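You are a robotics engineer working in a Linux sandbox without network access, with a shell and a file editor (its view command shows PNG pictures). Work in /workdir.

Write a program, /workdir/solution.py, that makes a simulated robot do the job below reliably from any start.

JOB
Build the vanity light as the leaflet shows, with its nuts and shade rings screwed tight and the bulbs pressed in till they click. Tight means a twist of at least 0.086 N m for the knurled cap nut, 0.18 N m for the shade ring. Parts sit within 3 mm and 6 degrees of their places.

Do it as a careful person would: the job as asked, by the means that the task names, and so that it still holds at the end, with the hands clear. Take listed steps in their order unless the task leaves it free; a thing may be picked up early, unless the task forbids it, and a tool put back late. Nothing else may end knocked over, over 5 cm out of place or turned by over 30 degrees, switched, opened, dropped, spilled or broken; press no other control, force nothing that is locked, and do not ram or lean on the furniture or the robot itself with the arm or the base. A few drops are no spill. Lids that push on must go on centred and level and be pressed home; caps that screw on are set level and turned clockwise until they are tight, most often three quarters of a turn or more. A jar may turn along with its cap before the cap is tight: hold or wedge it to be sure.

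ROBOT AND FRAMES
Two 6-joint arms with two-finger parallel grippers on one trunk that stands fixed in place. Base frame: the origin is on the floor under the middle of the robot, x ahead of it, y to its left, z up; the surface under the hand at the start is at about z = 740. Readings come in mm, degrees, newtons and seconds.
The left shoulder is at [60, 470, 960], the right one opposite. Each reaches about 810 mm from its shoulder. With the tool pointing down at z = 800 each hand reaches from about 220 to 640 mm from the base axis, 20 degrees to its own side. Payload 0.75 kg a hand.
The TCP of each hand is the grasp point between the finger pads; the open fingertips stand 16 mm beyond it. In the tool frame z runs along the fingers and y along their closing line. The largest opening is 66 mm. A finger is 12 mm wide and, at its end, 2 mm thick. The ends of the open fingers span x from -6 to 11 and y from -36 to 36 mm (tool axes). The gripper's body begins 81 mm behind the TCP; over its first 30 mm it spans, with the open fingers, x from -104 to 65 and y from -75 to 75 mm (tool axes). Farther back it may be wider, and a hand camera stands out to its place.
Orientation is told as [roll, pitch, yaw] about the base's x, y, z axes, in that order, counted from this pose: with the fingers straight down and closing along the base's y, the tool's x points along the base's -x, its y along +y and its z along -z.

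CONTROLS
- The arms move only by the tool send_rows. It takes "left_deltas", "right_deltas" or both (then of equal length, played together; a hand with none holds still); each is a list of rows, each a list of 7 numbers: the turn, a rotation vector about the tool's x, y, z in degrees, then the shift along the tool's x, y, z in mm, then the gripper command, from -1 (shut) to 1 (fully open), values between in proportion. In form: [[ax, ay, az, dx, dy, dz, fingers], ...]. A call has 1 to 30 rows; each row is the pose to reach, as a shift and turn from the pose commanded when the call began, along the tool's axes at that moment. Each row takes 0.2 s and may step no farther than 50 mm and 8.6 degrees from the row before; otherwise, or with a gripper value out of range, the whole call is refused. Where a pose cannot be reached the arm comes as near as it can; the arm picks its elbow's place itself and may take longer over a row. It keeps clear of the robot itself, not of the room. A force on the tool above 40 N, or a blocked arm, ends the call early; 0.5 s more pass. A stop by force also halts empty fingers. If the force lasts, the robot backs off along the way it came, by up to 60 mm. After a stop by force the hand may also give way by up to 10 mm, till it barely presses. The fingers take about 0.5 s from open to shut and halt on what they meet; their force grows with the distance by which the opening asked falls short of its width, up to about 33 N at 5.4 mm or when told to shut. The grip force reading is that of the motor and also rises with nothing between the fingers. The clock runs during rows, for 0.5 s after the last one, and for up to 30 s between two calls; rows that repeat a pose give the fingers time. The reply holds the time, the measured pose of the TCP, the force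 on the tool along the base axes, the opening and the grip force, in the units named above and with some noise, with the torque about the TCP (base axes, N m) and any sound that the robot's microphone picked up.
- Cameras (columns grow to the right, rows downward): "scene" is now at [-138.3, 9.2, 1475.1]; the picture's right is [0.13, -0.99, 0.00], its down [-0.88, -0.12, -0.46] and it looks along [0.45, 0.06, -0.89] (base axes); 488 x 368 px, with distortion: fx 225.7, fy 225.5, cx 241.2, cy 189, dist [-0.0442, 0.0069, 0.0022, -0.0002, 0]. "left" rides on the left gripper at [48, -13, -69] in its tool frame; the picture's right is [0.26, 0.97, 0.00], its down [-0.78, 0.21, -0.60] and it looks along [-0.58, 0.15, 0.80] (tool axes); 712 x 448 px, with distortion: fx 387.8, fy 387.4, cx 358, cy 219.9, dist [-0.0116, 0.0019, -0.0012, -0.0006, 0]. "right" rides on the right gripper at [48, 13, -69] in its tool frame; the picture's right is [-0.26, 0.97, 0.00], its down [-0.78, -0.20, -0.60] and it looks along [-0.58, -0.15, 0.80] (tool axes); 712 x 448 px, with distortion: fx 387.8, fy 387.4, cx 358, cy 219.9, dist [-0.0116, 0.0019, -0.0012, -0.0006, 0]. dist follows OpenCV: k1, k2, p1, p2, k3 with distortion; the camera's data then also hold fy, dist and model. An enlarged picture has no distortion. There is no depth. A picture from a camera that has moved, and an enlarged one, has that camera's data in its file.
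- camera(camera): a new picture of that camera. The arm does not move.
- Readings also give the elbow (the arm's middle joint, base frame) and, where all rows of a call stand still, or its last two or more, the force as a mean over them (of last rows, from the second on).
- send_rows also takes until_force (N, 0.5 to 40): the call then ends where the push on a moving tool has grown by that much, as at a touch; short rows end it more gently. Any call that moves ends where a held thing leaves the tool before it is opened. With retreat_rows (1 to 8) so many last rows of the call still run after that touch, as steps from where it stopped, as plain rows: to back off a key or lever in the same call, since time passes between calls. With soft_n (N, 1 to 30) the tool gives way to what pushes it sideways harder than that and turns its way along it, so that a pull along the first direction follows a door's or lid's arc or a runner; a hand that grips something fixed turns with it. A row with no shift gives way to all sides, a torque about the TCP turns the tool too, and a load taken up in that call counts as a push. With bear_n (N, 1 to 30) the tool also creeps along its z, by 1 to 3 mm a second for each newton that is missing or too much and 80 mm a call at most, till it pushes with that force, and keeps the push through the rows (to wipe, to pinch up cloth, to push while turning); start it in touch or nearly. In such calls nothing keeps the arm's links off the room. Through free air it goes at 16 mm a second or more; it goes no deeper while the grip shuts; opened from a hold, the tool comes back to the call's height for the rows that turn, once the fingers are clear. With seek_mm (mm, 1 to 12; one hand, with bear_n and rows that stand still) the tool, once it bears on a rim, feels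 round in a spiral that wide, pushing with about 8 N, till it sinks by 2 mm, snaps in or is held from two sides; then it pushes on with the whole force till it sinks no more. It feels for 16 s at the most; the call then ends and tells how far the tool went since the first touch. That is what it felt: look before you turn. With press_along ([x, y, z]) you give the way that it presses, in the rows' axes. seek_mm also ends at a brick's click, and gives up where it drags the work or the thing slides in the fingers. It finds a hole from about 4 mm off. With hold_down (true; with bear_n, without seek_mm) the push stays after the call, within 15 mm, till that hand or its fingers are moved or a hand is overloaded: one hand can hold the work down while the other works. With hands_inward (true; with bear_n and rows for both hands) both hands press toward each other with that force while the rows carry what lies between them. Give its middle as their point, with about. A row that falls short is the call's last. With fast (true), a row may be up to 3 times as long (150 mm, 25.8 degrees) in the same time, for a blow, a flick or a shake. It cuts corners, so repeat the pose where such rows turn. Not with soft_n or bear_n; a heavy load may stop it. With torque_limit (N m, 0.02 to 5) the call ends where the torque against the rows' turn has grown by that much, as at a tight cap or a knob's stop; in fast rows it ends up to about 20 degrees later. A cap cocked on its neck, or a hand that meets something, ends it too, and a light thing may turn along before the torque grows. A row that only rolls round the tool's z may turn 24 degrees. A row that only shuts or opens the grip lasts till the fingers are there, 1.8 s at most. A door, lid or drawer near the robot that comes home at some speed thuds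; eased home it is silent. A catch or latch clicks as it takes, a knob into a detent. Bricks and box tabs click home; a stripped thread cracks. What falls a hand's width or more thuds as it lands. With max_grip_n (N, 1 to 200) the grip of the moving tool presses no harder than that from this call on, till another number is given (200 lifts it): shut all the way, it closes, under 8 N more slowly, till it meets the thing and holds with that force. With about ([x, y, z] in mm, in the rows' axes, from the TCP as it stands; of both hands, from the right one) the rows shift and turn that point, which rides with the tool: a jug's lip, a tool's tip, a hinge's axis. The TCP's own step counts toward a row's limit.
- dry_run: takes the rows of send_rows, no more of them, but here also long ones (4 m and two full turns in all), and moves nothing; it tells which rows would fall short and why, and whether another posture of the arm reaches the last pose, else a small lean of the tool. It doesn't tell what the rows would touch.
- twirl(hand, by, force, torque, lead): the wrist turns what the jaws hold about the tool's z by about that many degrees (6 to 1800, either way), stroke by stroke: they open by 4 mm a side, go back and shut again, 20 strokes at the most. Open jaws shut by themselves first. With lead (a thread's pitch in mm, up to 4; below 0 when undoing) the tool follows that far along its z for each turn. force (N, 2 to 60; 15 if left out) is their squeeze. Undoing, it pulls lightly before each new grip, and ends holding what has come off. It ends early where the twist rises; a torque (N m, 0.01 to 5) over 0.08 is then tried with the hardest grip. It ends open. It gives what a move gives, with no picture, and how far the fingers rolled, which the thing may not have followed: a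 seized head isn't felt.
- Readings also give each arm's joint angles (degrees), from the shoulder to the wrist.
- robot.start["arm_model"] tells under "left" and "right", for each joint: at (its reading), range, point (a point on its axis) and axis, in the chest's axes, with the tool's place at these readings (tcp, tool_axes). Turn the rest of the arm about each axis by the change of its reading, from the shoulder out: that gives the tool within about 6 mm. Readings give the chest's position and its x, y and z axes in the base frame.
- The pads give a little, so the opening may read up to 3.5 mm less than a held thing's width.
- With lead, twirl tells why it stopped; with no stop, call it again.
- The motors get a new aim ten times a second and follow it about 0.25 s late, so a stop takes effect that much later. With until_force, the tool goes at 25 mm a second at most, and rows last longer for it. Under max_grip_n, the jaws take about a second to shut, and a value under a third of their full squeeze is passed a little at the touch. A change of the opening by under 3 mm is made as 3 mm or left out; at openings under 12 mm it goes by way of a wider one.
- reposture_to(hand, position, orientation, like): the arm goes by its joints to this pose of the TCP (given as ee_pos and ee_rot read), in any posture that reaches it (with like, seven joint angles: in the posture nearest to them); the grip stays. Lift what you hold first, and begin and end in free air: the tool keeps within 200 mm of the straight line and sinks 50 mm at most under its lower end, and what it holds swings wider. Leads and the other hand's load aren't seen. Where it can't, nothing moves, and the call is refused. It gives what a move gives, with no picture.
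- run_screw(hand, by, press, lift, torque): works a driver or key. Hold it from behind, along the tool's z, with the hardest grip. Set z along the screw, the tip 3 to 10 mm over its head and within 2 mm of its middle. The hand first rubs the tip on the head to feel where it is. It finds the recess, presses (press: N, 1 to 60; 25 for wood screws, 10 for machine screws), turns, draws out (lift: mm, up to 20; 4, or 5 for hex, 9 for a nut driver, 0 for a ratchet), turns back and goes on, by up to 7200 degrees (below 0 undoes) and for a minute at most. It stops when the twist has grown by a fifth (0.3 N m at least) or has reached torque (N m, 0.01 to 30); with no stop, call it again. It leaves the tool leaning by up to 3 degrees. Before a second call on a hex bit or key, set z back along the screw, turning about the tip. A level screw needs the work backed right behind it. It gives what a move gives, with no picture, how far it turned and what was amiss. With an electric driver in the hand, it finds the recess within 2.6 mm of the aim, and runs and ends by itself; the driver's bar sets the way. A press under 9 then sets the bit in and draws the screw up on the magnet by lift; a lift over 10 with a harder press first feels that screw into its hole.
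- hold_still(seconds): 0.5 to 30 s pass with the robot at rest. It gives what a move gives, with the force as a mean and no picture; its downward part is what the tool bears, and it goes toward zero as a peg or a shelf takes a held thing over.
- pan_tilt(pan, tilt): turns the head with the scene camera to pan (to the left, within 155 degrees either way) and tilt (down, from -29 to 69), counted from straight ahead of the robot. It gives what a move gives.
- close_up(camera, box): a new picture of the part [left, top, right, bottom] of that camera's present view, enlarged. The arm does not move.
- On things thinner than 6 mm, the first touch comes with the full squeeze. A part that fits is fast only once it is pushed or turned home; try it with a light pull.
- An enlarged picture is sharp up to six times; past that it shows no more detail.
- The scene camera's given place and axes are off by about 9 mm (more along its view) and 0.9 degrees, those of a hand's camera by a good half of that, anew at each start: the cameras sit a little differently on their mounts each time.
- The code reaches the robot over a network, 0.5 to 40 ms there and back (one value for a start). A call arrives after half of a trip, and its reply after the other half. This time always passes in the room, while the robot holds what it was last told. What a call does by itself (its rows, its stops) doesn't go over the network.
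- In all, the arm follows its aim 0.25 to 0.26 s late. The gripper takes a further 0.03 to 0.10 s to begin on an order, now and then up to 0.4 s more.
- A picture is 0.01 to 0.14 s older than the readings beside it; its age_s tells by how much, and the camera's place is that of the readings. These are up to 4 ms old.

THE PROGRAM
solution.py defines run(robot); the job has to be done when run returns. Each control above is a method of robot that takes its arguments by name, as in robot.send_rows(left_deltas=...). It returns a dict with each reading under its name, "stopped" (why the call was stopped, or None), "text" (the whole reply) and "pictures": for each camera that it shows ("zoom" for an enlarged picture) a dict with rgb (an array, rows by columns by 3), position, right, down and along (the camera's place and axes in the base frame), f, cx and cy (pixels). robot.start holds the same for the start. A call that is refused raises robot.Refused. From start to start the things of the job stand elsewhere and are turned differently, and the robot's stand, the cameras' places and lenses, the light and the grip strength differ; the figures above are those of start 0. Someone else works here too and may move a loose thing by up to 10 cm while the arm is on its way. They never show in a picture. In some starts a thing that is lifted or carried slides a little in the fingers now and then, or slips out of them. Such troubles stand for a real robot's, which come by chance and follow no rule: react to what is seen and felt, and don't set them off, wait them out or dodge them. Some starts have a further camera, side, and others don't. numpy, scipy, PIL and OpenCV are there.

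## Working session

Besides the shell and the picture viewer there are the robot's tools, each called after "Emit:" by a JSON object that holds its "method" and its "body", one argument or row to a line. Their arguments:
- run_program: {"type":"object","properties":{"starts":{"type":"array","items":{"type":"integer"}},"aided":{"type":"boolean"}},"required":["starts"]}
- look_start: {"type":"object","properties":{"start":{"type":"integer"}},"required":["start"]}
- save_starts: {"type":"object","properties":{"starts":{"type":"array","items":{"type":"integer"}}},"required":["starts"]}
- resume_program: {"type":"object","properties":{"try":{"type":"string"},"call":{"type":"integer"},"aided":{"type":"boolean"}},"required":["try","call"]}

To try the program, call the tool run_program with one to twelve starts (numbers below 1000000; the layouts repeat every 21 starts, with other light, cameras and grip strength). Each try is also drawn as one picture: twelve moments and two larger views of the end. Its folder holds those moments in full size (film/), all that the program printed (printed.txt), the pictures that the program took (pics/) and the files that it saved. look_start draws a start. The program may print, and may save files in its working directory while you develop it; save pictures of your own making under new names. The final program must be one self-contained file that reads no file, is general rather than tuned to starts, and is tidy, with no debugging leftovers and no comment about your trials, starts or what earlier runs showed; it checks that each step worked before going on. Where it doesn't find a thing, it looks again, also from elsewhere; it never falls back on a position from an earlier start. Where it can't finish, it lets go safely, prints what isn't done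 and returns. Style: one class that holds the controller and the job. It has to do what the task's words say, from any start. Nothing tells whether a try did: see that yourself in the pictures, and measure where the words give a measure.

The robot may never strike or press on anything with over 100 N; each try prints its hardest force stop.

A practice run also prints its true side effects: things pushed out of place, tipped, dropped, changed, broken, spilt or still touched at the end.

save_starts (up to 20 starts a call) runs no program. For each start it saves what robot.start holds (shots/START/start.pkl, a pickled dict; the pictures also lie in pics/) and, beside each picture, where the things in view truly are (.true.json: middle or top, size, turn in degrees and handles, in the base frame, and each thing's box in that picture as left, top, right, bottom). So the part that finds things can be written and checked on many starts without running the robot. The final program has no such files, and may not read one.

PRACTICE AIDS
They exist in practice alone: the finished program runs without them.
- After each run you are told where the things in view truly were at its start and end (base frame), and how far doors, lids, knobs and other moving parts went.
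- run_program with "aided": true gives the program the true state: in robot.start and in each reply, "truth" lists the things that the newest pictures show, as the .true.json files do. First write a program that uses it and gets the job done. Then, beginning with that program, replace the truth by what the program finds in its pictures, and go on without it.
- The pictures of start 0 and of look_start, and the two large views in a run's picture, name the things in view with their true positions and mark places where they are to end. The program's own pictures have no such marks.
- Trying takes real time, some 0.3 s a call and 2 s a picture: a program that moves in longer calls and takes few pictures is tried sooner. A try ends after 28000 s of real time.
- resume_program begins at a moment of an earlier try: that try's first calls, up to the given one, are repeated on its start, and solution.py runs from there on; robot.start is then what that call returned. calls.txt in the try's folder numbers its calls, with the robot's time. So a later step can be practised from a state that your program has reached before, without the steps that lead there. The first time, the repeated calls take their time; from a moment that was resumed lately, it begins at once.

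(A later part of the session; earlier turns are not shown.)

```bash
cd /workdir && cat src/vision.py
```

```text
import math
from types import SimpleNamespace as Record

import cv2
import numpy as np
from scipy.spatial import ConvexHull
from scipy.spatial.transform import Rotation

UP = np.array([0.0, 0.0, 1.0])


# ---------------------------------------------------------------- poses (4 x 4, mm and radians)

def unit(v):
    v = np.asarray(v, float)
    return v / np.maximum(np.linalg.norm(v, axis=-1, keepdims=True), 1e-12)


def turn(rotvec):
    return cv2.Rodrigues(np.asarray(rotvec, float))[0]


def rotvec(R):
    return Rotation.from_matrix(R[:3, :3]).as_rotvec()


def pose(position=(0, 0, 0), R=None):
    T = np.eye(4)
    T[:3, 3] = position
    if R is not None:
        T[:3, :3] = R[:3, :3]
    return T


def inverse(T):
    return pose(-T[:3, :3].T @ T[:3, 3], T[:3, :3].T)


def carry(T, points):
    return np.asarray(points, float) @ T[:3, :3].T + T[:3, 3]


def shifted(T, by):
    return pose(T[:3, 3] + by, T)


def swing(a, b):
    """The smallest rotation that takes direction a to direction b."""
    a, b = unit(a), unit(b)
    axis = np.cross(a, b)
    if np.linalg.norm(axis) < 1e-9 and a @ b < 0:
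        axis = np.cross(a, np.eye(3)[np.argmin(abs(a))])
        return turn(unit(axis) * math.pi)
    return turn(unit(axis) * math.atan2(np.linalg.norm(axis), a @ b))


def degrees_between(a, b):
    return math.degrees(math.acos(np.clip(unit(a) @ unit(b), -1, 1)))


def difference(A, B):
    """Shift and rotation vector from pose B to pose A, in their common frame."""
    return np.r_[A[:3, 3] - B[:3, 3], rotvec(A[:3, :3] @ B[:3, :3].T)]


def moved(T, step):
    """The inverse of difference: T shifted, and turned about its own origin."""
    return pose(T[:3, 3] + step[:3], turn(step[3:]) @ T[:3, :3])


def lever(arm):
    """Takes a shift and turn at one point to the shift and turn at another, arm away from it."""
    B = np.eye(6)
    B[:3, 3:] = np.cross(np.eye(3), arm).T
    return B


def too_long(rows):
    """Whether any of these rows steps farther than a plain row may."""
    rows = np.vstack([np.zeros(7), rows])
    turns = Rotation.from_rotvec(rows[:, :3], degrees=True)
    return (np.linalg.norm(np.diff(rows[:, 3:6], axis=0), axis=1).max() > 49.5
            or np.degrees((turns[:-1].inv() * turns[1:]).magnitude()).max() > 8.5)


# ---------------------------------------------------------------- shapes

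def lathe(profile, rims, walls):
    """A solid of revolution about z. The profile (r, z) runs anticlockwise; rims lists the corners
    that show as edges, walls the segments whose outline shows."""
    P = np.array(profile, float)
    D = np.roll(P, -1, 0) - P
    N = unit(np.c_[D[:, 1], -D[:, 0]])
    return Record(kind="lathe", P=P, D=D, N=N, rims=list(rims), walls=list(walls),
                  middle=np.array([0, 0, (P[:, 1].min() + P[:, 1].max()) / 2]),
                  size=math.hypot(P[:, 0].max(), np.ptp(P[:, 1]) / 2))


def block(length, width, low, high, holes=(), feet=True):
    """A box along y, with round holes (y, radius) in its top."""
    x, y = width / 2, length / 2
    ring = [(-x, -y), (x, -y), (x, y), (-x, y)]
    lines = []
    for a, b in zip(ring, ring[1:] + ring[:1]):
        lines += [((*a, high), (*b, high)), ((*a, low), (*a, high))]
        if feet:
            lines.append(((*a, low), (*b, low)))
    return Record(kind="block", lines=np.array(lines, float), holes=list(holes), top=high,
                  normals=np.r_[np.eye(3), -np.eye(3)], offsets=np.array([x, y, high, x, y, -low]),
                  middle=np.array([0, 0, (low + high) / 2]), size=math.hypot(x, y, (high - low) / 2))


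def hull(corners, lines=()):
    """A convex solid; lines are the pairs of corners whose edge shows."""
    corners = np.array(corners, float)
    faces = np.unique(ConvexHull(corners).equations.round(6), axis=0)
    middle = (corners.min(0) + corners.max(0)) / 2
    return Record(kind="block", lines=corners[np.array(lines, int).reshape(-1, 2)], holes=[], normals=faces[:, :3],
                  offsets=-faces[:, 3], middle=middle, size=np.linalg.norm(corners - middle, axis=1).max())


def circle(radius, step):
    a = np.linspace(0, 2 * math.pi, int(np.clip(2 * math.pi * radius / step, 12, 120)), endpoint=False)
    return np.c_[np.cos(a), np.sin(a), 0 * a], np.c_[-np.sin(a), np.cos(a), 0 * a]


def outline(shape, eye, step):
    """Points on a shape's edges as seen from eye: places, tangents and the way out of the solid."""
    found = []
    if shape.kind == "block":
        for a, b in shape.lines:
            n = max(int(np.linalg.norm(b - a) / (1.5 * step)), 1)
            X = a + (b - a) * ((np.arange(n) + 0.5) / n)[:, None]
            found.append((X, np.tile(unit(b - a), (n, 1)), 0 * X))
        for y, radius in shape.holes:
            out, along = circle(radius, step)
            found.append((out * radius + [0, y, shape.top], along, 0 * out))
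    else:
        for i in shape.rims:
            (r, z), n = shape.P[i], unit(shape.N[i] + shape.N[i - 1])
            out, along = circle(r, step)
            found.append((out * r + [0, 0, z], along, out * n[0] + UP * n[1]))
        reach, bearing = math.hypot(eye[0], eye[1]), math.atan2(eye[1], eye[0])
        for i in shape.walls:
            n = max(int(round(np.linalg.norm(shape.D[i]) / step)), 1)
            r, z = (shape.P[i] + shape.D[i] * ((np.arange(n) + 0.5) / n)[:, None]).T
            nr, nz = shape.N[i]
            c = (nr * r - nz * (eye[2] - z)) / (nr * reach + 1e-9)
            r, z, c = (v[abs(c) < 0.97] for v in (r, z, c))
            for side in (1, -1):
                a = bearing + side * np.arccos(c)
                out = np.c_[np.cos(a), np.sin(a), 0 * a]
                X, N = out * r[:, None] + UP * z[:, None], out * nr + UP * nz
                found.append((X, unit(np.cross(N, eye - X)), N))
    return [np.concatenate(v) for v in zip(*found)] if found else [np.zeros((0, 3))] * 3


def hides(shape, points, eye):
    """Which points the shape hides from eye (all in the shape's frame)."""
    hidden = np.zeros(len(points), bool)
    rays = unit(eye - points)
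    to = shape.middle - points
    along = np.maximum((to * rays).sum(1), 0)
    near = np.linalg.norm(to - rays * along[:, None], axis=1) < shape.size + 1
    X, V = points[near], rays[near]
    if shape.kind == "block":
        rate = V @ shape.normals.T
        t = (shape.offsets - 0.3 - X @ shape.normals.T) / np.where(abs(rate) < 1e-9, 1e-9, rate)
        hidden[near] = np.where(rate < 0, t, 0).max(1, initial=0) < np.where(rate >= 0, t, 1e9).min(1, initial=1e9)
        return hidden
    r0, z0 = shape.P.T
    dr, dz = shape.D.T
    dz = np.where(abs(dz) < 1e-3, 1e-3, dz)
    s0, s1 = (X[:, 2:] - z0) / dz, V[:, 2:] / dz
    p, q = r0 + dr * s0, dr * s1
    a = (V[:, :2] ** 2).sum(1)[:, None] - q * q
    b = (X[:, :2] * V[:, :2]).sum(1)[:, None] - p * q
    root = b * b - a * ((X[:, :2] ** 2).sum(1)[:, None] - p * p)
    for sign in (1, -1):
        t = (sign * np.sqrt(abs(root)) - b) / np.where(abs(a) < 1e-12, 1e-12, a)
        s = s0 + s1 * t
        hidden[near] |= ((root > 0) & (t > 0) & (s >= 0) & (s <= 1)).any(1)
    return hidden


# ---------------------------------------------------------------- pictures

def view_of(picture):
    """A picture made ready for edge finding. T is the camera's pose: x right, y down, z along."""
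    u, _, vt = np.linalg.svd(np.array([picture[k] for k in ("right", "down", "along")], float).T)
    rgb = np.asarray(picture["rgb"])
    image = cv2.GaussianBlur(np.log(rgb.astype(np.float32) + 25), (0, 0), 0.8)
    return Record(T=pose(picture["position"], u @ vt), rgb=rgb, image=image, size=np.array(rgb.shape[1::-1]),
                  f=np.array([picture["f"], picture.get("fy", picture["f"])], float),
                  c=np.array([picture["cx"], picture["cy"]], float),
                  dist=np.array(picture.get("dist", np.zeros(5)), float))


def pixels(view, X):
    """Where points given in the camera's frame show in the picture."""
    depth = np.maximum(X[..., 2], 1e-3)
    x, y = np.clip(X[..., 0] / depth, -2, 2), np.clip(X[..., 1] / depth, -2, 2)
    k1, k2, p1, p2, k3 = view.dist
    s = x * x + y * y
    k = 1 + s * (k1 + s * (k2 + s * k3))
    return np.stack([x * k + 2 * p1 * x * y + p2 * (s + 2 * x * x),
                     y * k + 2 * p2 * x * y + p1 * (s + 2 * y * y)], -1) * view.f + view.c


def project(view, X):
    return pixels(view, carry(inverse(view.T), X))


def on_level(view, uv, z):
    """Where the rays through pixels meet the level z."""
    K = np.array([[view.f[0], 0, view.c[0]], [0, view.f[1], view.c[1]], [0, 0, 1]])
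    xy = cv2.undistortPoints(np.asarray(uv, float).reshape(-1, 1, 2), K, view.dist)[:, 0]
    rays = np.c_[xy, np.ones(len(xy))] @ view.T[:3, :3].T
    return (view.T[:3, 3] + rays * ((z - view.T[2, 3]) / rays[:, 2:])).reshape(np.shape(uv)[:-1] + (3,))


def sample(image, uv):
    uv = np.asarray(uv, np.float32)
    flat = uv.reshape(-1, uv.shape[-2], 2)
    values = [cv2.remap(image, part, None, cv2.INTER_LINEAR, borderMode=cv2.BORDER_REPLICATE)
              for part in np.array_split(flat, len(flat) // 30000 + 1)]
    return np.concatenate(values).reshape(uv.shape[:-1] + image.shape[2:])


def edges_of(view, solids, screens=(), spacing=5.0):
    """The visible edge points of solids, a list of (shape, pose), with their pixels and normals there."""
    eye, found = view.T[:3, 3], []
    for shape, T in solids:
        own = carry(inverse(T), eye)
        distance = max(np.linalg.norm(own - shape.middle) - 0.5 * min(shape.size, 100), 40)
        X, along, out = outline(shape, own, spacing * distance / view.f[0])
        found.append((carry(T, X), along @ T[:3, :3].T, out @ T[:3, :3].T))
    X, along, out = (np.concatenate(v) for v in zip(*found))
    C = carry(inverse(view.T), X)
    uv = pixels(view, C)
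    keep = (C[:, 2] > 20) & (uv > 4).all(1) & (uv < view.size - 5).all(1)
    for shape, T in list(solids) + list(screens):
        back = inverse(T)
        keep[keep] = ~hides(shape, carry(back, (X + 0.4 * out)[keep]), carry(back, eye))
    X, uv = X[keep], uv[keep]
    tangent = unit(project(view, X + 0.1 * along[keep]) - uv)
    return Record(X=X, uv=uv, normal=np.c_[-tangent[:, 1], tangent[:, 0]], tangent=tangent)


def edge_strength(view, edges, reach):
    """The picture's contrast across each edge point, at each whole pixel up to reach to both sides."""
    steps = np.arange(-reach - 1, reach + 2)[None, :, None]
    line = edges.uv[:, None] + steps * edges.normal[:, None]
    colour = sum(sample(view.image, line + k * edges.tangent[:, None]) for k in (-1.5, 0, 1.5)) / 3
    return np.sqrt((((colour[:, 2:] - colour[:, :-2]) / 2) ** 2).mean(-1))


def edge_peaks(view, edges, reach):
    """For each edge point, the offsets (pixels) of the picture's edges near it and their worth (0 to 1)."""
    s = edge_strength(view, edges, reach + 1)
    left, mid, right = s[:, :-2], s[:, 1:-1], s[:, 2:]
    offset = np.arange(-reach, reach + 1) + np.clip((right - left) / (2 * np.maximum(2 * mid - left - right, 1e-9)), -0.5, 0.5)
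    worth = mid ** 2 / (mid ** 2 + 0.025 ** 2) * ((mid >= left) & (mid > right) & (mid > 0.008))
    return offset, worth


def normal_rows(view, edges, origin):
    """How each edge point moves across its edge (pixels) as its body shifts, or turns about origin."""
    C = carry(inverse(view.T), edges.X)
    n = edges.normal * view.f
    g = np.c_[n, -(n * C[:, :2]).sum(1) / C[:, 2]] / C[:, 2:] @ view.T[:3, :3].T
    return np.c_[g, np.cross(edges.X - origin, g)]


def fit_body(views, solids, T, spread, screens=(), reaches=(10, 6, 3, 2), prior=None, spacing=5.0):
    """Moves a body (solids posed in its frame, now at T) till its edges lie on those of the pictures.
    spread is the 6 x 6 covariance of the prior pose, in the terms of difference()."""
    prior = T if prior is None else prior
    stiffness = np.linalg.inv(spread)
    result = Record(T=T, score=0.0, count=0, information=np.zeros((6, 6)))
    for reach in reaches:
        rows, offsets, worths = [], [], []
        for view in views:
            edges = edges_of(view, [(s, T @ P) for s, P in solids], list(screens) + getattr(view, "screens", []), spacing)
            if len(edges.X):
                offset, worth = edge_peaks(view, edges, reach + 2)
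                rows.append(normal_rows(view, edges, T[:3, 3]))
                offsets.append(offset)
                worths.append(worth)
        if sum(map(len, rows)) < 8:
            return Record(T=T, score=0.0, count=0, information=np.zeros((6, 6)))
        J, offset, worth = np.concatenate(rows), np.concatenate(offsets), np.concatenate(worths)
        known, step = difference(T, prior), np.zeros(6)
        for width in np.geomspace(reach * 0.6, max(reach * 0.25, 0.7), 5):
            miss = offset - (J @ step)[:, None]
            vote = worth * np.exp(-0.5 * (miss / width) ** 2)
            total = vote.sum(1)
            target = (vote * offset).sum(1) / np.maximum(total, 1e-9)
            weight = total / (total + 0.15) * np.minimum(total + 0.2, 1) / (2.0 * max(width, 1))
            information = J.T @ (J * weight[:, None])
            step = np.linalg.solve(information + stiffness, J.T @ (weight * target) - stiffness @ known)
        T = moved(T, step)
        miss = offset - (J @ step)[:, None]
        result = Record(T=T, score=float((worth * np.exp(-0.5 * (miss / 1.0) ** 2)).max(1).mean()), count=len(J),
                        information=information)
    return result


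def spread_of(shift, degrees):
    return np.diag(np.r_[np.broadcast_to(shift, 3), np.radians(np.broadcast_to(degrees, 3))] ** 2)


def edge_maps(image, slack):
    """For each of eight directions, how clearly an edge with that normal passes within slack pixels."""
    gx, gy = (cv2.Sobel(image, cv2.CV_32F, i, 1 - i, ksize=3, scale=1 / 8) for i in (1, 0))
    xx, xy, yy = ((a * b).mean(-1) for a, b in ((gx, gx), (gx, gy), (gy, gy)))
    total, maps = xx + yy + 1e-9, []
    disc = cv2.getStructuringElement(cv2.MORPH_ELLIPSE, (2 * slack + 1,) * 2)
    for a in np.arange(8) * math.pi / 8:
        c, s = np.float32(math.cos(a)), np.float32(math.sin(a))
        across = c * c * xx + 2 * c * s * xy + s * s * yy
        clear = across / (across + np.float32(0.03 ** 2)) * (across / total) ** 4
        maps.append(cv2.GaussianBlur(cv2.dilate(clear, disc), (0, 0), 0.5 + 0.5 * slack))
    return np.array(maps)


def direction_bins(normals):
    return np.round(np.arctan2(normals[:, 1], normals[:, 0]) / (math.pi / 8)).astype(int) % 8


def best_places(score, count, apart, least=0.0):
    """The (row, column) of the highest peaks of a score map."""
    score, found = score.copy(), []
    for _ in range(count):
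        row, column = np.unravel_index(np.argmax(score), score.shape)
        if score[row, column] <= least:
            break
        found.append((row, column))
        score[max(row - apart, 0):row + apart + 1, max(column - apart, 0):column + apart + 1] = -1
    return found


def scored_shifts(view, edges, radius, count):
    """The shifts in the picture, up to radius pixels, under which the edge points fit it best, with their scores."""
    if not hasattr(view, "maps"):
        view.maps = edge_maps(cv2.resize(view.image, None, fx=0.5, fy=0.5, interpolation=cv2.INTER_AREA), 1)
    r = int(radius / 2) + 1
    maps = np.pad(view.maps, ((0, 0), (r + 1, r + 1), (r + 1, r + 1)), constant_values=0.25)
    score = np.zeros((2 * r + 1,) * 2, np.float32)
    for k, (u, v) in zip(direction_bins(edges.normal), np.round(edges.uv / 2 + 0.75).astype(int)):
        score += maps[k, v:v + 2 * r + 1, u:u + 2 * r + 1]
    return [(score[row, column] / len(edges.uv), 2.0 * np.array([column - r, row - r]))
            for row, column in best_places(score, count, 4)]


def best_shifts(view, edges, radius, count):
    return [shift for _, shift in scored_shifts(view, edges, radius, count)]
```

```bash
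cd /workdir && cat src/arms.py src/things.py
```

```text
# ---------------------------------------------------------------- the arms

DOWN = np.diag([-1.0, 1.0, -1.0])
UPPER_ARM, ELBOW_OFFSET, FOREARM, HAND = 300.0, 60.0, 300.0, 199.7
LIMITS = np.radians([[-170, -100, 8, -120, 18, -170], [170, 68.5, 165, 120, 122, 170]])
REACH = 594.0
OPENING, FINGERTIP = 66.0, 16.0
# What is unknown about an arm: its joints' zeros, the place of its foot, and that of its fingers.
ARM_SPREAD = np.r_[np.radians([1.0, 1.0, 1.0, 2.5, 2.0, 2.0]), [5, 3, 1], np.radians([0.25] * 3),
                   [0.7, 0.4, 0.8], np.radians([0.3] * 3)]


def spins(axis, angles):
    """Rotations about x, y or z (0, 1, 2), for one angle or many."""
    i, j = (axis + 1) % 3, (axis + 2) % 3
    R = np.zeros(np.shape(angles) + (3, 3))
    R[..., axis, axis] = 1
    R[..., i, i] = R[..., j, j] = np.cos(angles)
    R[..., j, i] = np.sin(angles)
    R[..., i, j] = -R[..., j, i]
    return R


def forward(q):
    """The tool's pose, counted from the shoulder, and how it shifts and turns with each joint."""
    frames, R = [], np.eye(3)
    for axis, angle in zip((2, 1, 1, 2, 1, 2), q):
        R = R @ spins(axis, angle)
        frames.append(R)
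    elbow = frames[1] @ [ELBOW_OFFSET, 0, UPPER_ARM]
    wrist = elbow + frames[2][:, 2] * FOREARM
    tcp = wrist + R[:, 2] * HAND
    axes = np.array([frame[:, axis] for frame, axis in zip(frames, (2, 1, 1, 2, 1, 2))])
    levers = tcp - np.array([0 * tcp, 0 * tcp, elbow, wrist, wrist, wrist])
    return pose(tcp, R), np.vstack([np.cross(axes, levers).T, axes.T])


def backward(T):
    """The joint angles for one tool pose or many, and the wrist's distance from the shoulder."""
    wrist = T[..., :3, 3] - HAND * T[..., :3, 2]
    distance = np.linalg.norm(wrist, axis=-1)
    upper, lean = math.hypot(UPPER_ARM, ELBOW_OFFSET), math.atan2(ELBOW_OFFSET, UPPER_ARM)
    bend = np.arccos(np.clip((distance ** 2 - upper ** 2 - FOREARM ** 2) / (2 * upper * FOREARM), -1, 0.995))
    waist = np.arctan2(wrist[..., 1], wrist[..., 0])
    shoulder = np.arccos(wrist[..., 2] / distance) - np.arctan2(FOREARM * np.sin(bend), upper + FOREARM * np.cos(bend))
    R = np.swapaxes(spins(2, waist) @ spins(1, shoulder + bend), -1, -2) @ T[..., :3, :3]
    return np.stack([waist, shoulder - lean, bend + lean, np.arctan2(R[..., 1, 2], R[..., 0, 2]),
                     np.arccos(np.clip(R[..., 2, 2], -1, 1)), np.arctan2(R[..., 2, 1], -R[..., 2, 0])], -1), distance


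def friction(q):
    """How far each joint's command leads it while it turns down (first row) or up (second row)."""
    reach = np.hypot(*forward(q)[0][:2, 3]) / 460
    return np.radians([[-0.17, -0.25 - 2.05 * reach, -1.0, -0.2, -0.2, -0.25], [0.17, -0.12, -0.08, 0.2, 0.4, 0.25]])


def camera_mount(side):
    """The hand camera's pose in the tool's frame, as drawn."""
    along = unit([-0.5777, 0.153 * side, 0.8018])
    right = unit(np.cross(along, UP))
    return pose([48, -13 * side, -69], np.c_[right, np.cross(along, right), along])


def fingers(gap, grown=0.0):
    """The ends of both fingers as solids in the tool's frame."""
    solids = []
    for side in (-1, 1):
        corners = [(x + grown * np.sign(x - 4), side * (gap / 2 + y), z)
                   for z, xs, ys in ((16.0 + grown, (9.2, -0.8), (-grown, 1.65 + grown)),
                                     (-29.0, (18.2, -16.5), (4.4 - grown, 21.6 + grown))) for y in ys for x in xs]
        solids.append(hull(corners, [(0, 1), (2, 6), (1, 5), (0, 4), (0, 2)]))
    return solids


def finger_screens(gap):
    """Solids that cover all of the fingers that the hand's camera sees."""
    roots = [hull([(x, side * (gap / 2 + y), z) for y in (3.5, 26)
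                   for x, z in ((19, -29), (-18, -29), (32, -45), (32, -70), (-33, -70))]) for side in (-1, 1)]
    return fingers(gap, 0.8) + roots


# ---------------------------------------------------------------- the things (each from the middle of its foot)

TABLE, MAT = 740.0, 749.0
SOCKETS, STUDS = (-140.0, 0.0, 140.0), (-70.0, 70.0)
SOCKET_TOP, STUD_TOP = 78.6, 48.4
SOCKET = lathe([(0, 31.5), (16, 31.5), (16, 76.8), (14.4, 78.6), (11.8, 78.6), (10.5, 77), (10.5, 64), (0, 64)],
               [1, 2, 4, 6], [1])
STUD = lathe([(0, 31.5), (2.3, 31.5), (2.3, 48.4), (0, 48.4)], [2], [1])
WOOD, PLATE = block(450.3, 98.9, 0, 13.2), block(399.6, 46.3, 13.2, 31.5)
FIXTURE = ([(WOOD, pose()), (PLATE, pose())] + [(SOCKET, pose([0, y, 0])) for y in SOCKETS]
           + [(STUD, pose([0, y, 0])) for y in STUDS])
```

```bash
cd /workdir && cat src/job.py
```

```text
class VanityLight:
    """Builds the vanity light. Poses are in the base frame, as the calibrated arms know it."""

    def __init__(self, robot):
        self.robot = robot
        self.reply = robot.start
        self.fixture = None
        self.mounted = []
        self.arms = [self.new_arm("left", 1), self.new_arm("right", -1)]
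        self.take_readings(robot.start)

    # ------------------------------------------------------------ where the arms are

    def new_arm(self, name, side):
        start = self.robot.start
        shoulder = np.array(start["arm_model"][name]["point"][1]) + np.round(start["chest position"])
        arm = Record(name=name, side=side, shoulder=shoulder, error=np.zeros(18), sightings=[], mount=camera_mount(side),
                     lead=np.zeros((2, 6)), way=np.ones(6, int), aim=None, opening=OPENING, held=None)
        arm.told_mount = inverse(self.told_pose(arm, start)) @ view_of(start["pictures"][name]).T
        return arm

    @staticmethod
    def told_pose(arm, reply):
        R = Rotation.from_euler("xyz", reply[arm.name + "_ee_rot"], degrees=True).as_matrix()
        return pose(reply[arm.name + "_ee_pos"], R @ DOWN)

    def take_readings(self, reply):
        self.reply = reply
        for arm in self.arms:
            arm.q = backward(shifted(self.told_pose(arm, reply), -arm.shoulder))[0]
            arm.gap = reply[arm.name + "_finger_gap"]

    @staticmethod
    def tool(arm, q=None):
        """The pose of the fingers at the joint readings q, or at the present ones."""
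        e = arm.error
        T = forward((arm.q if q is None else q) + e[:6])[0]
        return pose(arm.shoulder + e[6:9], turn(e[9:12])) @ T @ moved(pose(), e[12:])

    @staticmethod
    def joints(arm, T):
        """The inverse of tool(), for one pose or many, with the wrist's distance from the shoulder."""
        e = arm.error
        q, distance = backward(inverse(pose(arm.shoulder + e[6:9], turn(e[9:12]))) @ T @ inverse(moved(pose(), e[12:])))
        return q - e[:6], distance

    def calibrate(self, with_fixture=False):
        """Fits the arms' errors, and if asked the fixture's place, to all sightings of the fixture."""
        for _ in range(3):
            H = np.diag(1 / np.r_[ARM_SPREAD, ARM_SPREAD, np.array([300, 300, 1]) * (1 if with_fixture else 1e-7)] ** 2)
            g = -H @ np.r_[self.arms[0].error, self.arms[1].error, 0, 0, 0]
            for k, arm in enumerate(self.arms):
                for seen in arm.sightings:
                    tool = self.tool(arm, seen.q)
                    T, p, R = tool @ seen.T, tool[:3, 3], tool[:3, :3]
                    J = np.zeros((6, 39))
                    J[:, 18 * k:18 * k + 18] = np.hstack([forward(seen.q + arm.error[:6])[1], lever(p - arm.shoulder),
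                                                          np.kron(np.eye(2), R)])
                    J = lever(T[:3, 3] - p) @ J
                    J[[0, 1, 5], [36, 37, 38]] = -1
                    miss = difference(self.fixture, T)
                    weight = seen.weight / max(1.0, math.sqrt(miss @ seen.weight @ miss / 9))
                    H += J.T @ weight @ J
                    g += J.T @ weight @ miss
            step = np.linalg.solve(H, g)
            for k, arm in enumerate(self.arms):
                arm.error = arm.error + step[18 * k:18 * k + 18]
            self.fixture = moved(self.fixture, np.r_[step[36:38], 0, 0, 0, step[38]])

    # ------------------------------------------------------------ moving

    def lead(self, arm, q):
        """How far the joints' commands must lead them, going the way that they last went."""
        return (friction(q) + arm.lead)[arm.way, range(6)]

    def jump(self, arm, T):
        """Goes to T by the joints. From then on the commanded pose is known, which rows count from."""
        q = self.joints(arm, T)[0]
        arm.way = (q > arm.q).astype(int)
        arm.aim = q + self.lead(arm, q)
        aim = shifted(forward(arm.aim)[0], arm.shoulder)
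        angles = Rotation.from_matrix(aim[:3, :3] @ DOWN).as_euler("xyz", degrees=True)
        self.take_readings(self.robot.reposture_to(hand=arm.name, position=aim[:3, 3].tolist(), orientation=angles.tolist()))

    def rows_for(self, arm, path):
        """Rows that carry the soft joints along a path of (joint readings, opening) in spite of their friction."""
        back, last, rows = inverse(forward(arm.aim)[0]), arm.q, []
        arm.asked = np.zeros(6, bool)
        for q, opening in path:
            if q is not None:
                go = abs(q - last) > math.radians(0.03)
                arm.way = np.where(go, q > last, arm.way)
                arm.aim = np.where(go, q + self.lead(arm, q), arm.aim)
                arm.asked |= go
                last = np.where(go, q, last)
            T, arm.opening = back @ forward(arm.aim)[0], opening
            rows.append(np.r_[np.degrees(rotvec(T)), T[:3, 3], 2 * opening / OPENING - 1])
        return rows

    def follow(self, *moves, learn=0.6, **options):
        """Plays paths, given as pairs of arm and path, together. Tells whether they ran to their end."""
        length = max(len(path) for _, path in moves)
        for first in range(0, length, 30):
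            rows = {}
            for arm, path in moves:
                path = (path + [(None, path[-1][1])] * length)[first:min(first + 30, length)]
                rows[arm.name + "_deltas"] = np.array(self.rows_for(arm, path))
            if any(map(too_long, rows.values())):
                options["fast"] = True
            self.take_readings(self.robot.send_rows(**{k: v.tolist() for k, v in rows.items()}, **options))
            if self.reply["stopped"]:
                return False
        for arm, _ in moves:
            surprise = np.clip(arm.aim - arm.q - self.lead(arm, arm.q), -0.012, 0.012)
            arm.lead[arm.way, range(6)] += learn * surprise * arm.asked
        return True

    def path_through(self, arm, poses, opening=None, pace=1.0):
        """Evenly paced rows from the present pose through poses, easing out at the end."""
        poses = [self.tool(arm)] + list(poses)
        steps = [difference(b, a) for a, b in zip(poses, poses[1:])]
        times = np.r_[0, np.cumsum([max(np.linalg.norm(s[:3]) / 60, np.linalg.norm(s[3:]) / 0.27, 1e-6) / pace for s in steps])]
        ease = min(0.2, 0.3 * times[-1])
        at = np.r_[np.linspace(0, times[-1] - ease, math.ceil(times[-1] - ease) + 1)[1:], times[-1]]
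        legs = np.clip(np.searchsorted(times, at) - 1, 0, len(steps) - 1)
        way = [moved(poses[i], steps[i] * (t - times[i]) / (times[i + 1] - times[i])) for i, t in zip(legs, at)]
        return [(q, arm.opening if opening is None else opening) for q in self.joints(arm, np.array(way))[0]]

    def go(self, arm, *poses, opening=None, pace=1.0, **options):
        return self.follow((arm, self.path_through(arm, poses, opening, pace)), **options)

    def settle(self, arm, goal, point, within, height=1.5):
        """Brings a point of the tool's frame to where it is at the pose goal; the wrist does the fine part."""
        for attempt in range(5):
            T = self.tool(arm)
            miss = difference(goal @ pose(point), T @ pose(point))
            if np.hypot(*miss[:2]) < within and abs(miss[2]) < height and np.linalg.norm(miss[3:]) < 0.03 or attempt == 4:
                return np.hypot(*miss[:2])
            J = lever(T[:3, :3] @ point) @ forward(arm.q + arm.error[:6])[1]
            weight = 1 / np.r_[0.05, 0.05, 0.4 * height, [0.012] * 3]
            for free in ([3, 4], [3, 4, 5], [1, 3, 4, 5], [0, 3, 4, 5], [0, 1, 3, 4, 5], [0, 1, 2, 3, 4, 5]):
                step = np.zeros(6)
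                step[free] = np.linalg.lstsq(J[:, free] * weight[:, None], miss * weight, rcond=None)[0]
                if np.linalg.norm((miss - J @ step) * weight) < 2:
                    break
            self.follow((arm, [(arm.q + step, arm.opening)]), learn=0.8)

    # ------------------------------------------------------------ looking

    def snap(self, arm, box=None):
        """A picture from the hand, or an enlarged part of it."""
        if box is None:
            view = view_of(self.robot.camera(camera=arm.name)["pictures"][arm.name])
        else:
            view = view_of(self.robot.close_up(camera=arm.name, box=[float(v) for v in box])["pictures"]["zoom"])
        view.arm, view.gap = arm, arm.gap
        view.q = backward(shifted(view.T @ inverse(arm.told_mount), -arm.shoulder))[0]
        return self.placed(view)

    def placed(self, view):
        """Gives a view its camera's pose and what blocks it, by the present calibration."""
        view.tool = self.tool(view.arm, view.q)
        view.T = view.tool @ view.arm.mount
        view.screens = [(solid, view.tool) for solid in finger_screens(view.gap)]
        return view

    def find_mount(self, arm, views):
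        """Finds how the camera sits on the hand from where the fingers show."""
        rgb = np.median([view.rgb for view in views], 0).astype(np.uint8)
        still = [Record(**{**vars(view), "T": pose(), "screens": []}) for view in views]
        blend = Record(**{**vars(still[0]), "image": cv2.GaussianBlur(np.log(rgb.astype(np.float32) + 25), (0, 0), 0.8)})
        solids = [(solid, inverse(camera_mount(arm.side))) for solid in fingers(views[0].gap)]
        starts = [(score, pose(np.r_[shift * (100 + depth) / blend.f, depth])) for depth in range(-16, 17, 4)
                  for score, shift in scored_shifts(blend, edges_of(blend, [(s, shifted(T, UP * depth)) for s, T in solids]), 90, 2)]
        fits = [fit_body([blend], solids, T, spread_of(6, 0.6), reaches=(14, 8, 4, 2), prior=pose())
                for _, T in sorted(starts, key=lambda start: -start[0])[:8]]
        fit = fit_body(still, solids, max(fits, key=lambda f: f.score).T, spread_of(5, 0.5), reaches=(4, 2, 2), prior=pose())
        arm.mount = camera_mount(arm.side) @ inverse(fit.T)
        return fit.score

    def fixture_fit(self, view, guesses, radius):
        """The best fit of the fixture near any of the guessed poses, with the camera's pose in doubt."""
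        starts = []
        for T in guesses:
            edges = edges_of(view, [(s, T @ P) for s, P in FIXTURE], view.screens, 8)
            if len(edges.X) > 60:
                starts += [(score * min(1, len(edges.X) / 200) ** 0.3, shift, T, edges) for score, shift in scored_shifts(view, edges, radius, 2)]
        fits = []
        for _, shift, T, edges in sorted(starts, key=lambda s: -s[0])[:4]:
            middle = edges.X.mean(0)
            T = shifted(T, on_level(view, project(view, middle) + shift, middle[2]) - middle)
            fits.append(fit_body([view], FIXTURE, T, spread_of(25, 4), reaches=(14, 10, 6, 3, 2), spacing=7))
        return max(fits, key=lambda f: f.score * min(1, f.count / 200) ** 0.3, default=None)

    def add_sighting(self, view, fit):
        slack = lever(fit.T[:3, 3] - view.tool[:3, 3])
        spread = 2 * np.linalg.inv(fit.information + 1e-6 * np.eye(6)) + slack @ spread_of([0.4, 0.4, 0.8], 0.15) @ slack.T
        view.arm.sightings.append(Record(q=view.q, T=inverse(view.tool) @ fit.T, weight=np.linalg.inv(spread)))
```

```bash
cd /workdir && cat build.py harness.py rp.py an12.py an13.py exp3.py && cat truths.py
```

```text
"""python3 build.py [dev files...]: concatenates the parts into solution.py (and lib.py without dev parts)"""
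import sys
parts=['vision','arms','things','job']
s=''.join(open(f'/workdir/src/{p}.py').read().rstrip('\n')+'\n' for p in parts)
open('/workdir/lib.py','w').write(s)
if sys.argv[1:]!=['lib']:
    open('/workdir/solution.py','w').write(s+''.join('\n\n'+open(f).read() for f in sys.argv[1:]))
import os, pickle, time, traceback
class Logged:
    """dev only: logs all calls (pictures without pixels: they lie in pics/)"""
    def __init__(self, robot):
        self.r=robot; self.start=robot.start; self.Refused=robot.Refused; self.log=[]; self.job=None; self.notes=open('notes.txt','w'); self.t=robot.start.get('time_s',0)
    def strip(self,r): return {**r,'pictures':{c:{a:b for a,b in p.items() if a!='rgb'} for c,p in r['pictures'].items()}}
    def note(self,*a): print(f'[{len(self.log)} {self.t:.1f}]',*a,file=self.notes,flush=True)
    def __getattr__(self,n):
        f=getattr(self.r,n)
        def call(**k):
            try: r=f(**k)
            except self.Refused as e: self.note('REFUSED',n,e); raise
            self.t=r.get('time_s',self.t)
            st={a.name:dict(aim=None if a.aim is None else a.aim.copy(),way=a.way.copy(),lead=a.lead.copy(),asked=getattr(a,'asked',None),before=a.q.copy()) for a in self.job.arms} if self.job else None
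            self.log.append((n,k,self.strip(r),st))
            if r['stopped']: self.note('STOPPED',n,r['stopped'])
            for line in r['text'].split('\n'):
                if n not in('camera','close_up') and not line.startswith(('time_s','left_','right_','chest','head pan','left joints','right joints')) and line.strip(): self.note('   >',n,line[:400])
            return r
        return call
    def save(self): pickle.dump((self.strip(self.start),self.log),open('log.pkl','wb'))
def run(robot):
    np.set_printoptions(precision=2,suppress=True,linewidth=200)
    r=Logged(robot); job=Dev(r); r.job=job; job.note=r.note
    try: job.main()
    except Exception:
        r.note(traceback.format_exc()); print(traceback.format_exc()[-600:])
    finally: r.save()
"""dev: replay of logged runs with lib.py"""
import pickle,json,glob,os,sys,time
from lib import *
from PIL import Image
np.set_printoptions(precision=2,suppress=True,linewidth=200)
D6=np.array([1,1,1,57.3,57.3,57.3])
def fill(r): return {**r,'pictures':{c:{**p,'rgb':np.array(Image.open(p['file']).convert('RGB'))} for c,p in r['pictures'].items()}}
class Replay:
    class Refused(Exception): pass
    def __init__(self,run):
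        self.run=run; s,self.log=pickle.load(open(f'/workdir/runs/{run}/log.pkl','rb')); self.n=0
        files=sorted(glob.glob(f'/workdir/runs/{run}/pics/*.png'),key=lambda f:int(os.path.basename(f).split('_')[0]))
        for c,p in s['pictures'].items(): p['file']=[f for f in files if f.endswith(f'_{c}.png')][0]
        files=[f for f in files if f not in [p['file'] for p in s['pictures'].values()]]
        self.start=fill(s)
        for l in self.log:
            for c,p in l[2]['pictures'].items():
                while not files[0].endswith(f'_{c}.png'): files.pop(0)
                p['file']=files.pop(0)
    def __getattr__(self,name):
        def call(**k):
            n,kk,r,st=self.log[self.n]; self.n+=1
            assert n==name,(self.n,n,name)
            return fill(r)
        return call
def views(run):
    """job and all views of a run, by call number"""
    R=Replay(run); job=VanityLight(R); V={}
    for i,(n,k,r,st) in enumerate(R.log):
        if 'time_s' in r: job.take_readings(r)
        if n in('camera','close_up') and k['camera'] in('left','right'):
            R.n=i; arm=job.arms[k['camera']=='right']; V[i+1]=job.snap(arm,k.get('box')); V[i+1].zoom=n=='close_up'; V[i+1].n=i+1
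    T={}
    for r in [R.start]+[l[2] for l in R.log]:
        for t in r.get('truth',[]): T[(t['name'],tuple(np.round(np.array(t['centre'])/4)))]=t
    return job,V,list(T.values())
def fixture_of(truth):
    g=np.mean([t['centre'] for t in truth if 'gasket' in t['name']],0); return pose([g[0]-130,g[1]-125,749])
def draw(view,solids,screens=(),scale=1,col=(0,255,0),img=None,spacing=4):
    if img is None: img=cv2.resize(view.rgb,None,fx=scale,fy=scale,interpolation=cv2.INTER_CUBIC)
    if solids:
        e=edges_of(view,solids,list(screens)+getattr(view,'screens',[]),spacing)
        for u in e.uv:
            p=np.round((u+0.5)*scale-0.5).astype(int); cv2.circle(img,tuple(map(int,p)),1 if scale>1.5 else 0,col,-1)
    return img
def crop(view,img,X,size,scale=1):
    u=((project(view,np.array(X,float))+.5)*scale).astype(int); p=np.pad(img,((size,size),(size,size),(0,0))); u=np.clip(u,0,np.array(img.shape[1::-1]))
    return p[u[1]+size//2:u[1]+size//2+size,u[0]+size//2:u[0]+size//2+size]
def save(img,name='/workdir/m1.png'): Image.fromarray(img).save(name)
def grid(imgs,cols):
    h=max(i.shape[0] for i in imgs);w=max(i.shape[1] for i in imgs);rows=(len(imgs)+cols-1)//cols
    M=np.zeros((rows*h,cols*w,3),np.uint8)
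    for k,i in enumerate(imgs): M[k//cols*h:k//cols*h+i.shape[0],k%cols*w:k%cols*w+i.shape[1]]=i
    return M
from rp import *
out={}
for run in sorted(glob.glob('runs/008_*'))+['runs/007_start0']:
    run=run[5:]; job,V,truth=views(run); job.fixture=fixture_of(truth); t=time.time(); msg=''
    for a in job.arms:
        base=[v for v in V.values() if v.arm is a and not v.zoom and v.gap>65]
        msg+=' mount %.2f'%job.find_mount(a,base[:4])
        for v in base:
            job.placed(v); f=job.fixture_fit(v,[moved(job.fixture,[0,0,0,0,0,y]) for y in (-.05,0,.05)],60)
            if f: msg+=' (%.2f,%d)'%(f.score,f.count)
            if f and f.score>.5 and f.count>100: job.add_sighting(v,f); job.calibrate()
    print(run,msg,round(time.time()-t,1))
    for v in V.values(): job.placed(v); v.__dict__.pop('maps',None); v.__dict__.pop('image')
    job.robot=None; job.reply=None
    pickle.dump((job,V,truth),open(f'/tmp/{run}.pkl','wb'))
from rp import *
def get(run):
    job,V,truth=pickle.load(open(f'/tmp/{run}.pkl','rb'))
    for v in V.values(): v.image=cv2.GaussianBlur(np.log(v.rgb.astype(np.float32)+25),(0,0),0.8)
    return job,V,truth
if __name__=='__main__':
    job,V,truth=get('007_start0'); ims=[]
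    print(list(V),[t for t in truth if 'bulb' in t['name']][0])
    for n,y in ((45,140),(55,0),(64,70),(71,140)):
        v=V[n]; f=fit_body([v],FIXTURE,job.fixture,spread_of(4,1),reaches=(8,6,3,2)); X=carry(f.T,[0,y,70 if y!=70 else 40])
        ims.append(crop(v,draw(v,[(s,f.T@P) for s,P in FIXTURE],scale=2,spacing=8),X,500,2))
    for n in (39,41):
        if n in V: ims.append(cv2.resize(V[n].rgb[:250,230:480],None,fx=2,fy=2,interpolation=cv2.INTER_CUBIC))
    save(grid(ims,3))
class Dev(VanityLight):
    def tiles(self,arm):
        self.snap(arm)
        for box in ((0,0,364,229),(348,0,712,229),(174,200,538,429)): self.snap(arm,box)
    def main(self):
        L,R=self.arms
        def at(a,y): return pose([235,y,1100],spins(1,math.radians(7))@spins(2,math.radians(-15*a.side))@DOWN)
        self.jump(L,at(L,700)); self.jump(R,at(R,-60))
        for a in self.arms: self.tiles(a)
        for l,r in ((450,-200),(200,-340)):
            self.follow((L,self.path_through(L,[at(L,l)])),(R,self.path_through(R,[at(R,r)])))
            for a in self.arms: self.tiles(a)
import json,glob,sys
for s in (range(20) if len(sys.argv)<2 else map(int,sys.argv[1:])):
    seen={}
    for f in sorted(glob.glob(f'shots/{s}/pics/*.true.json')):
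        for t in json.load(open(f))['things']:
            seen[(t['name'],tuple(t['centre']))]=t
    print('== start',s)
    names=sorted(set(k[0] for k in seen))
    for n in names:
        print('  ',n[:14].ljust(14),' '.join(f"({t['centre'][0]:.0f},{t['centre'][1]:.0f},{t['centre'][2]:.0f} y{t['yaw']:.0f} t{t['tilt']})" for k,t in sorted(seen.items()) if k[0]==n), set(tuple(t['size']) for k,t in seen.items() if k[0]==n) if s==0 else '')
```

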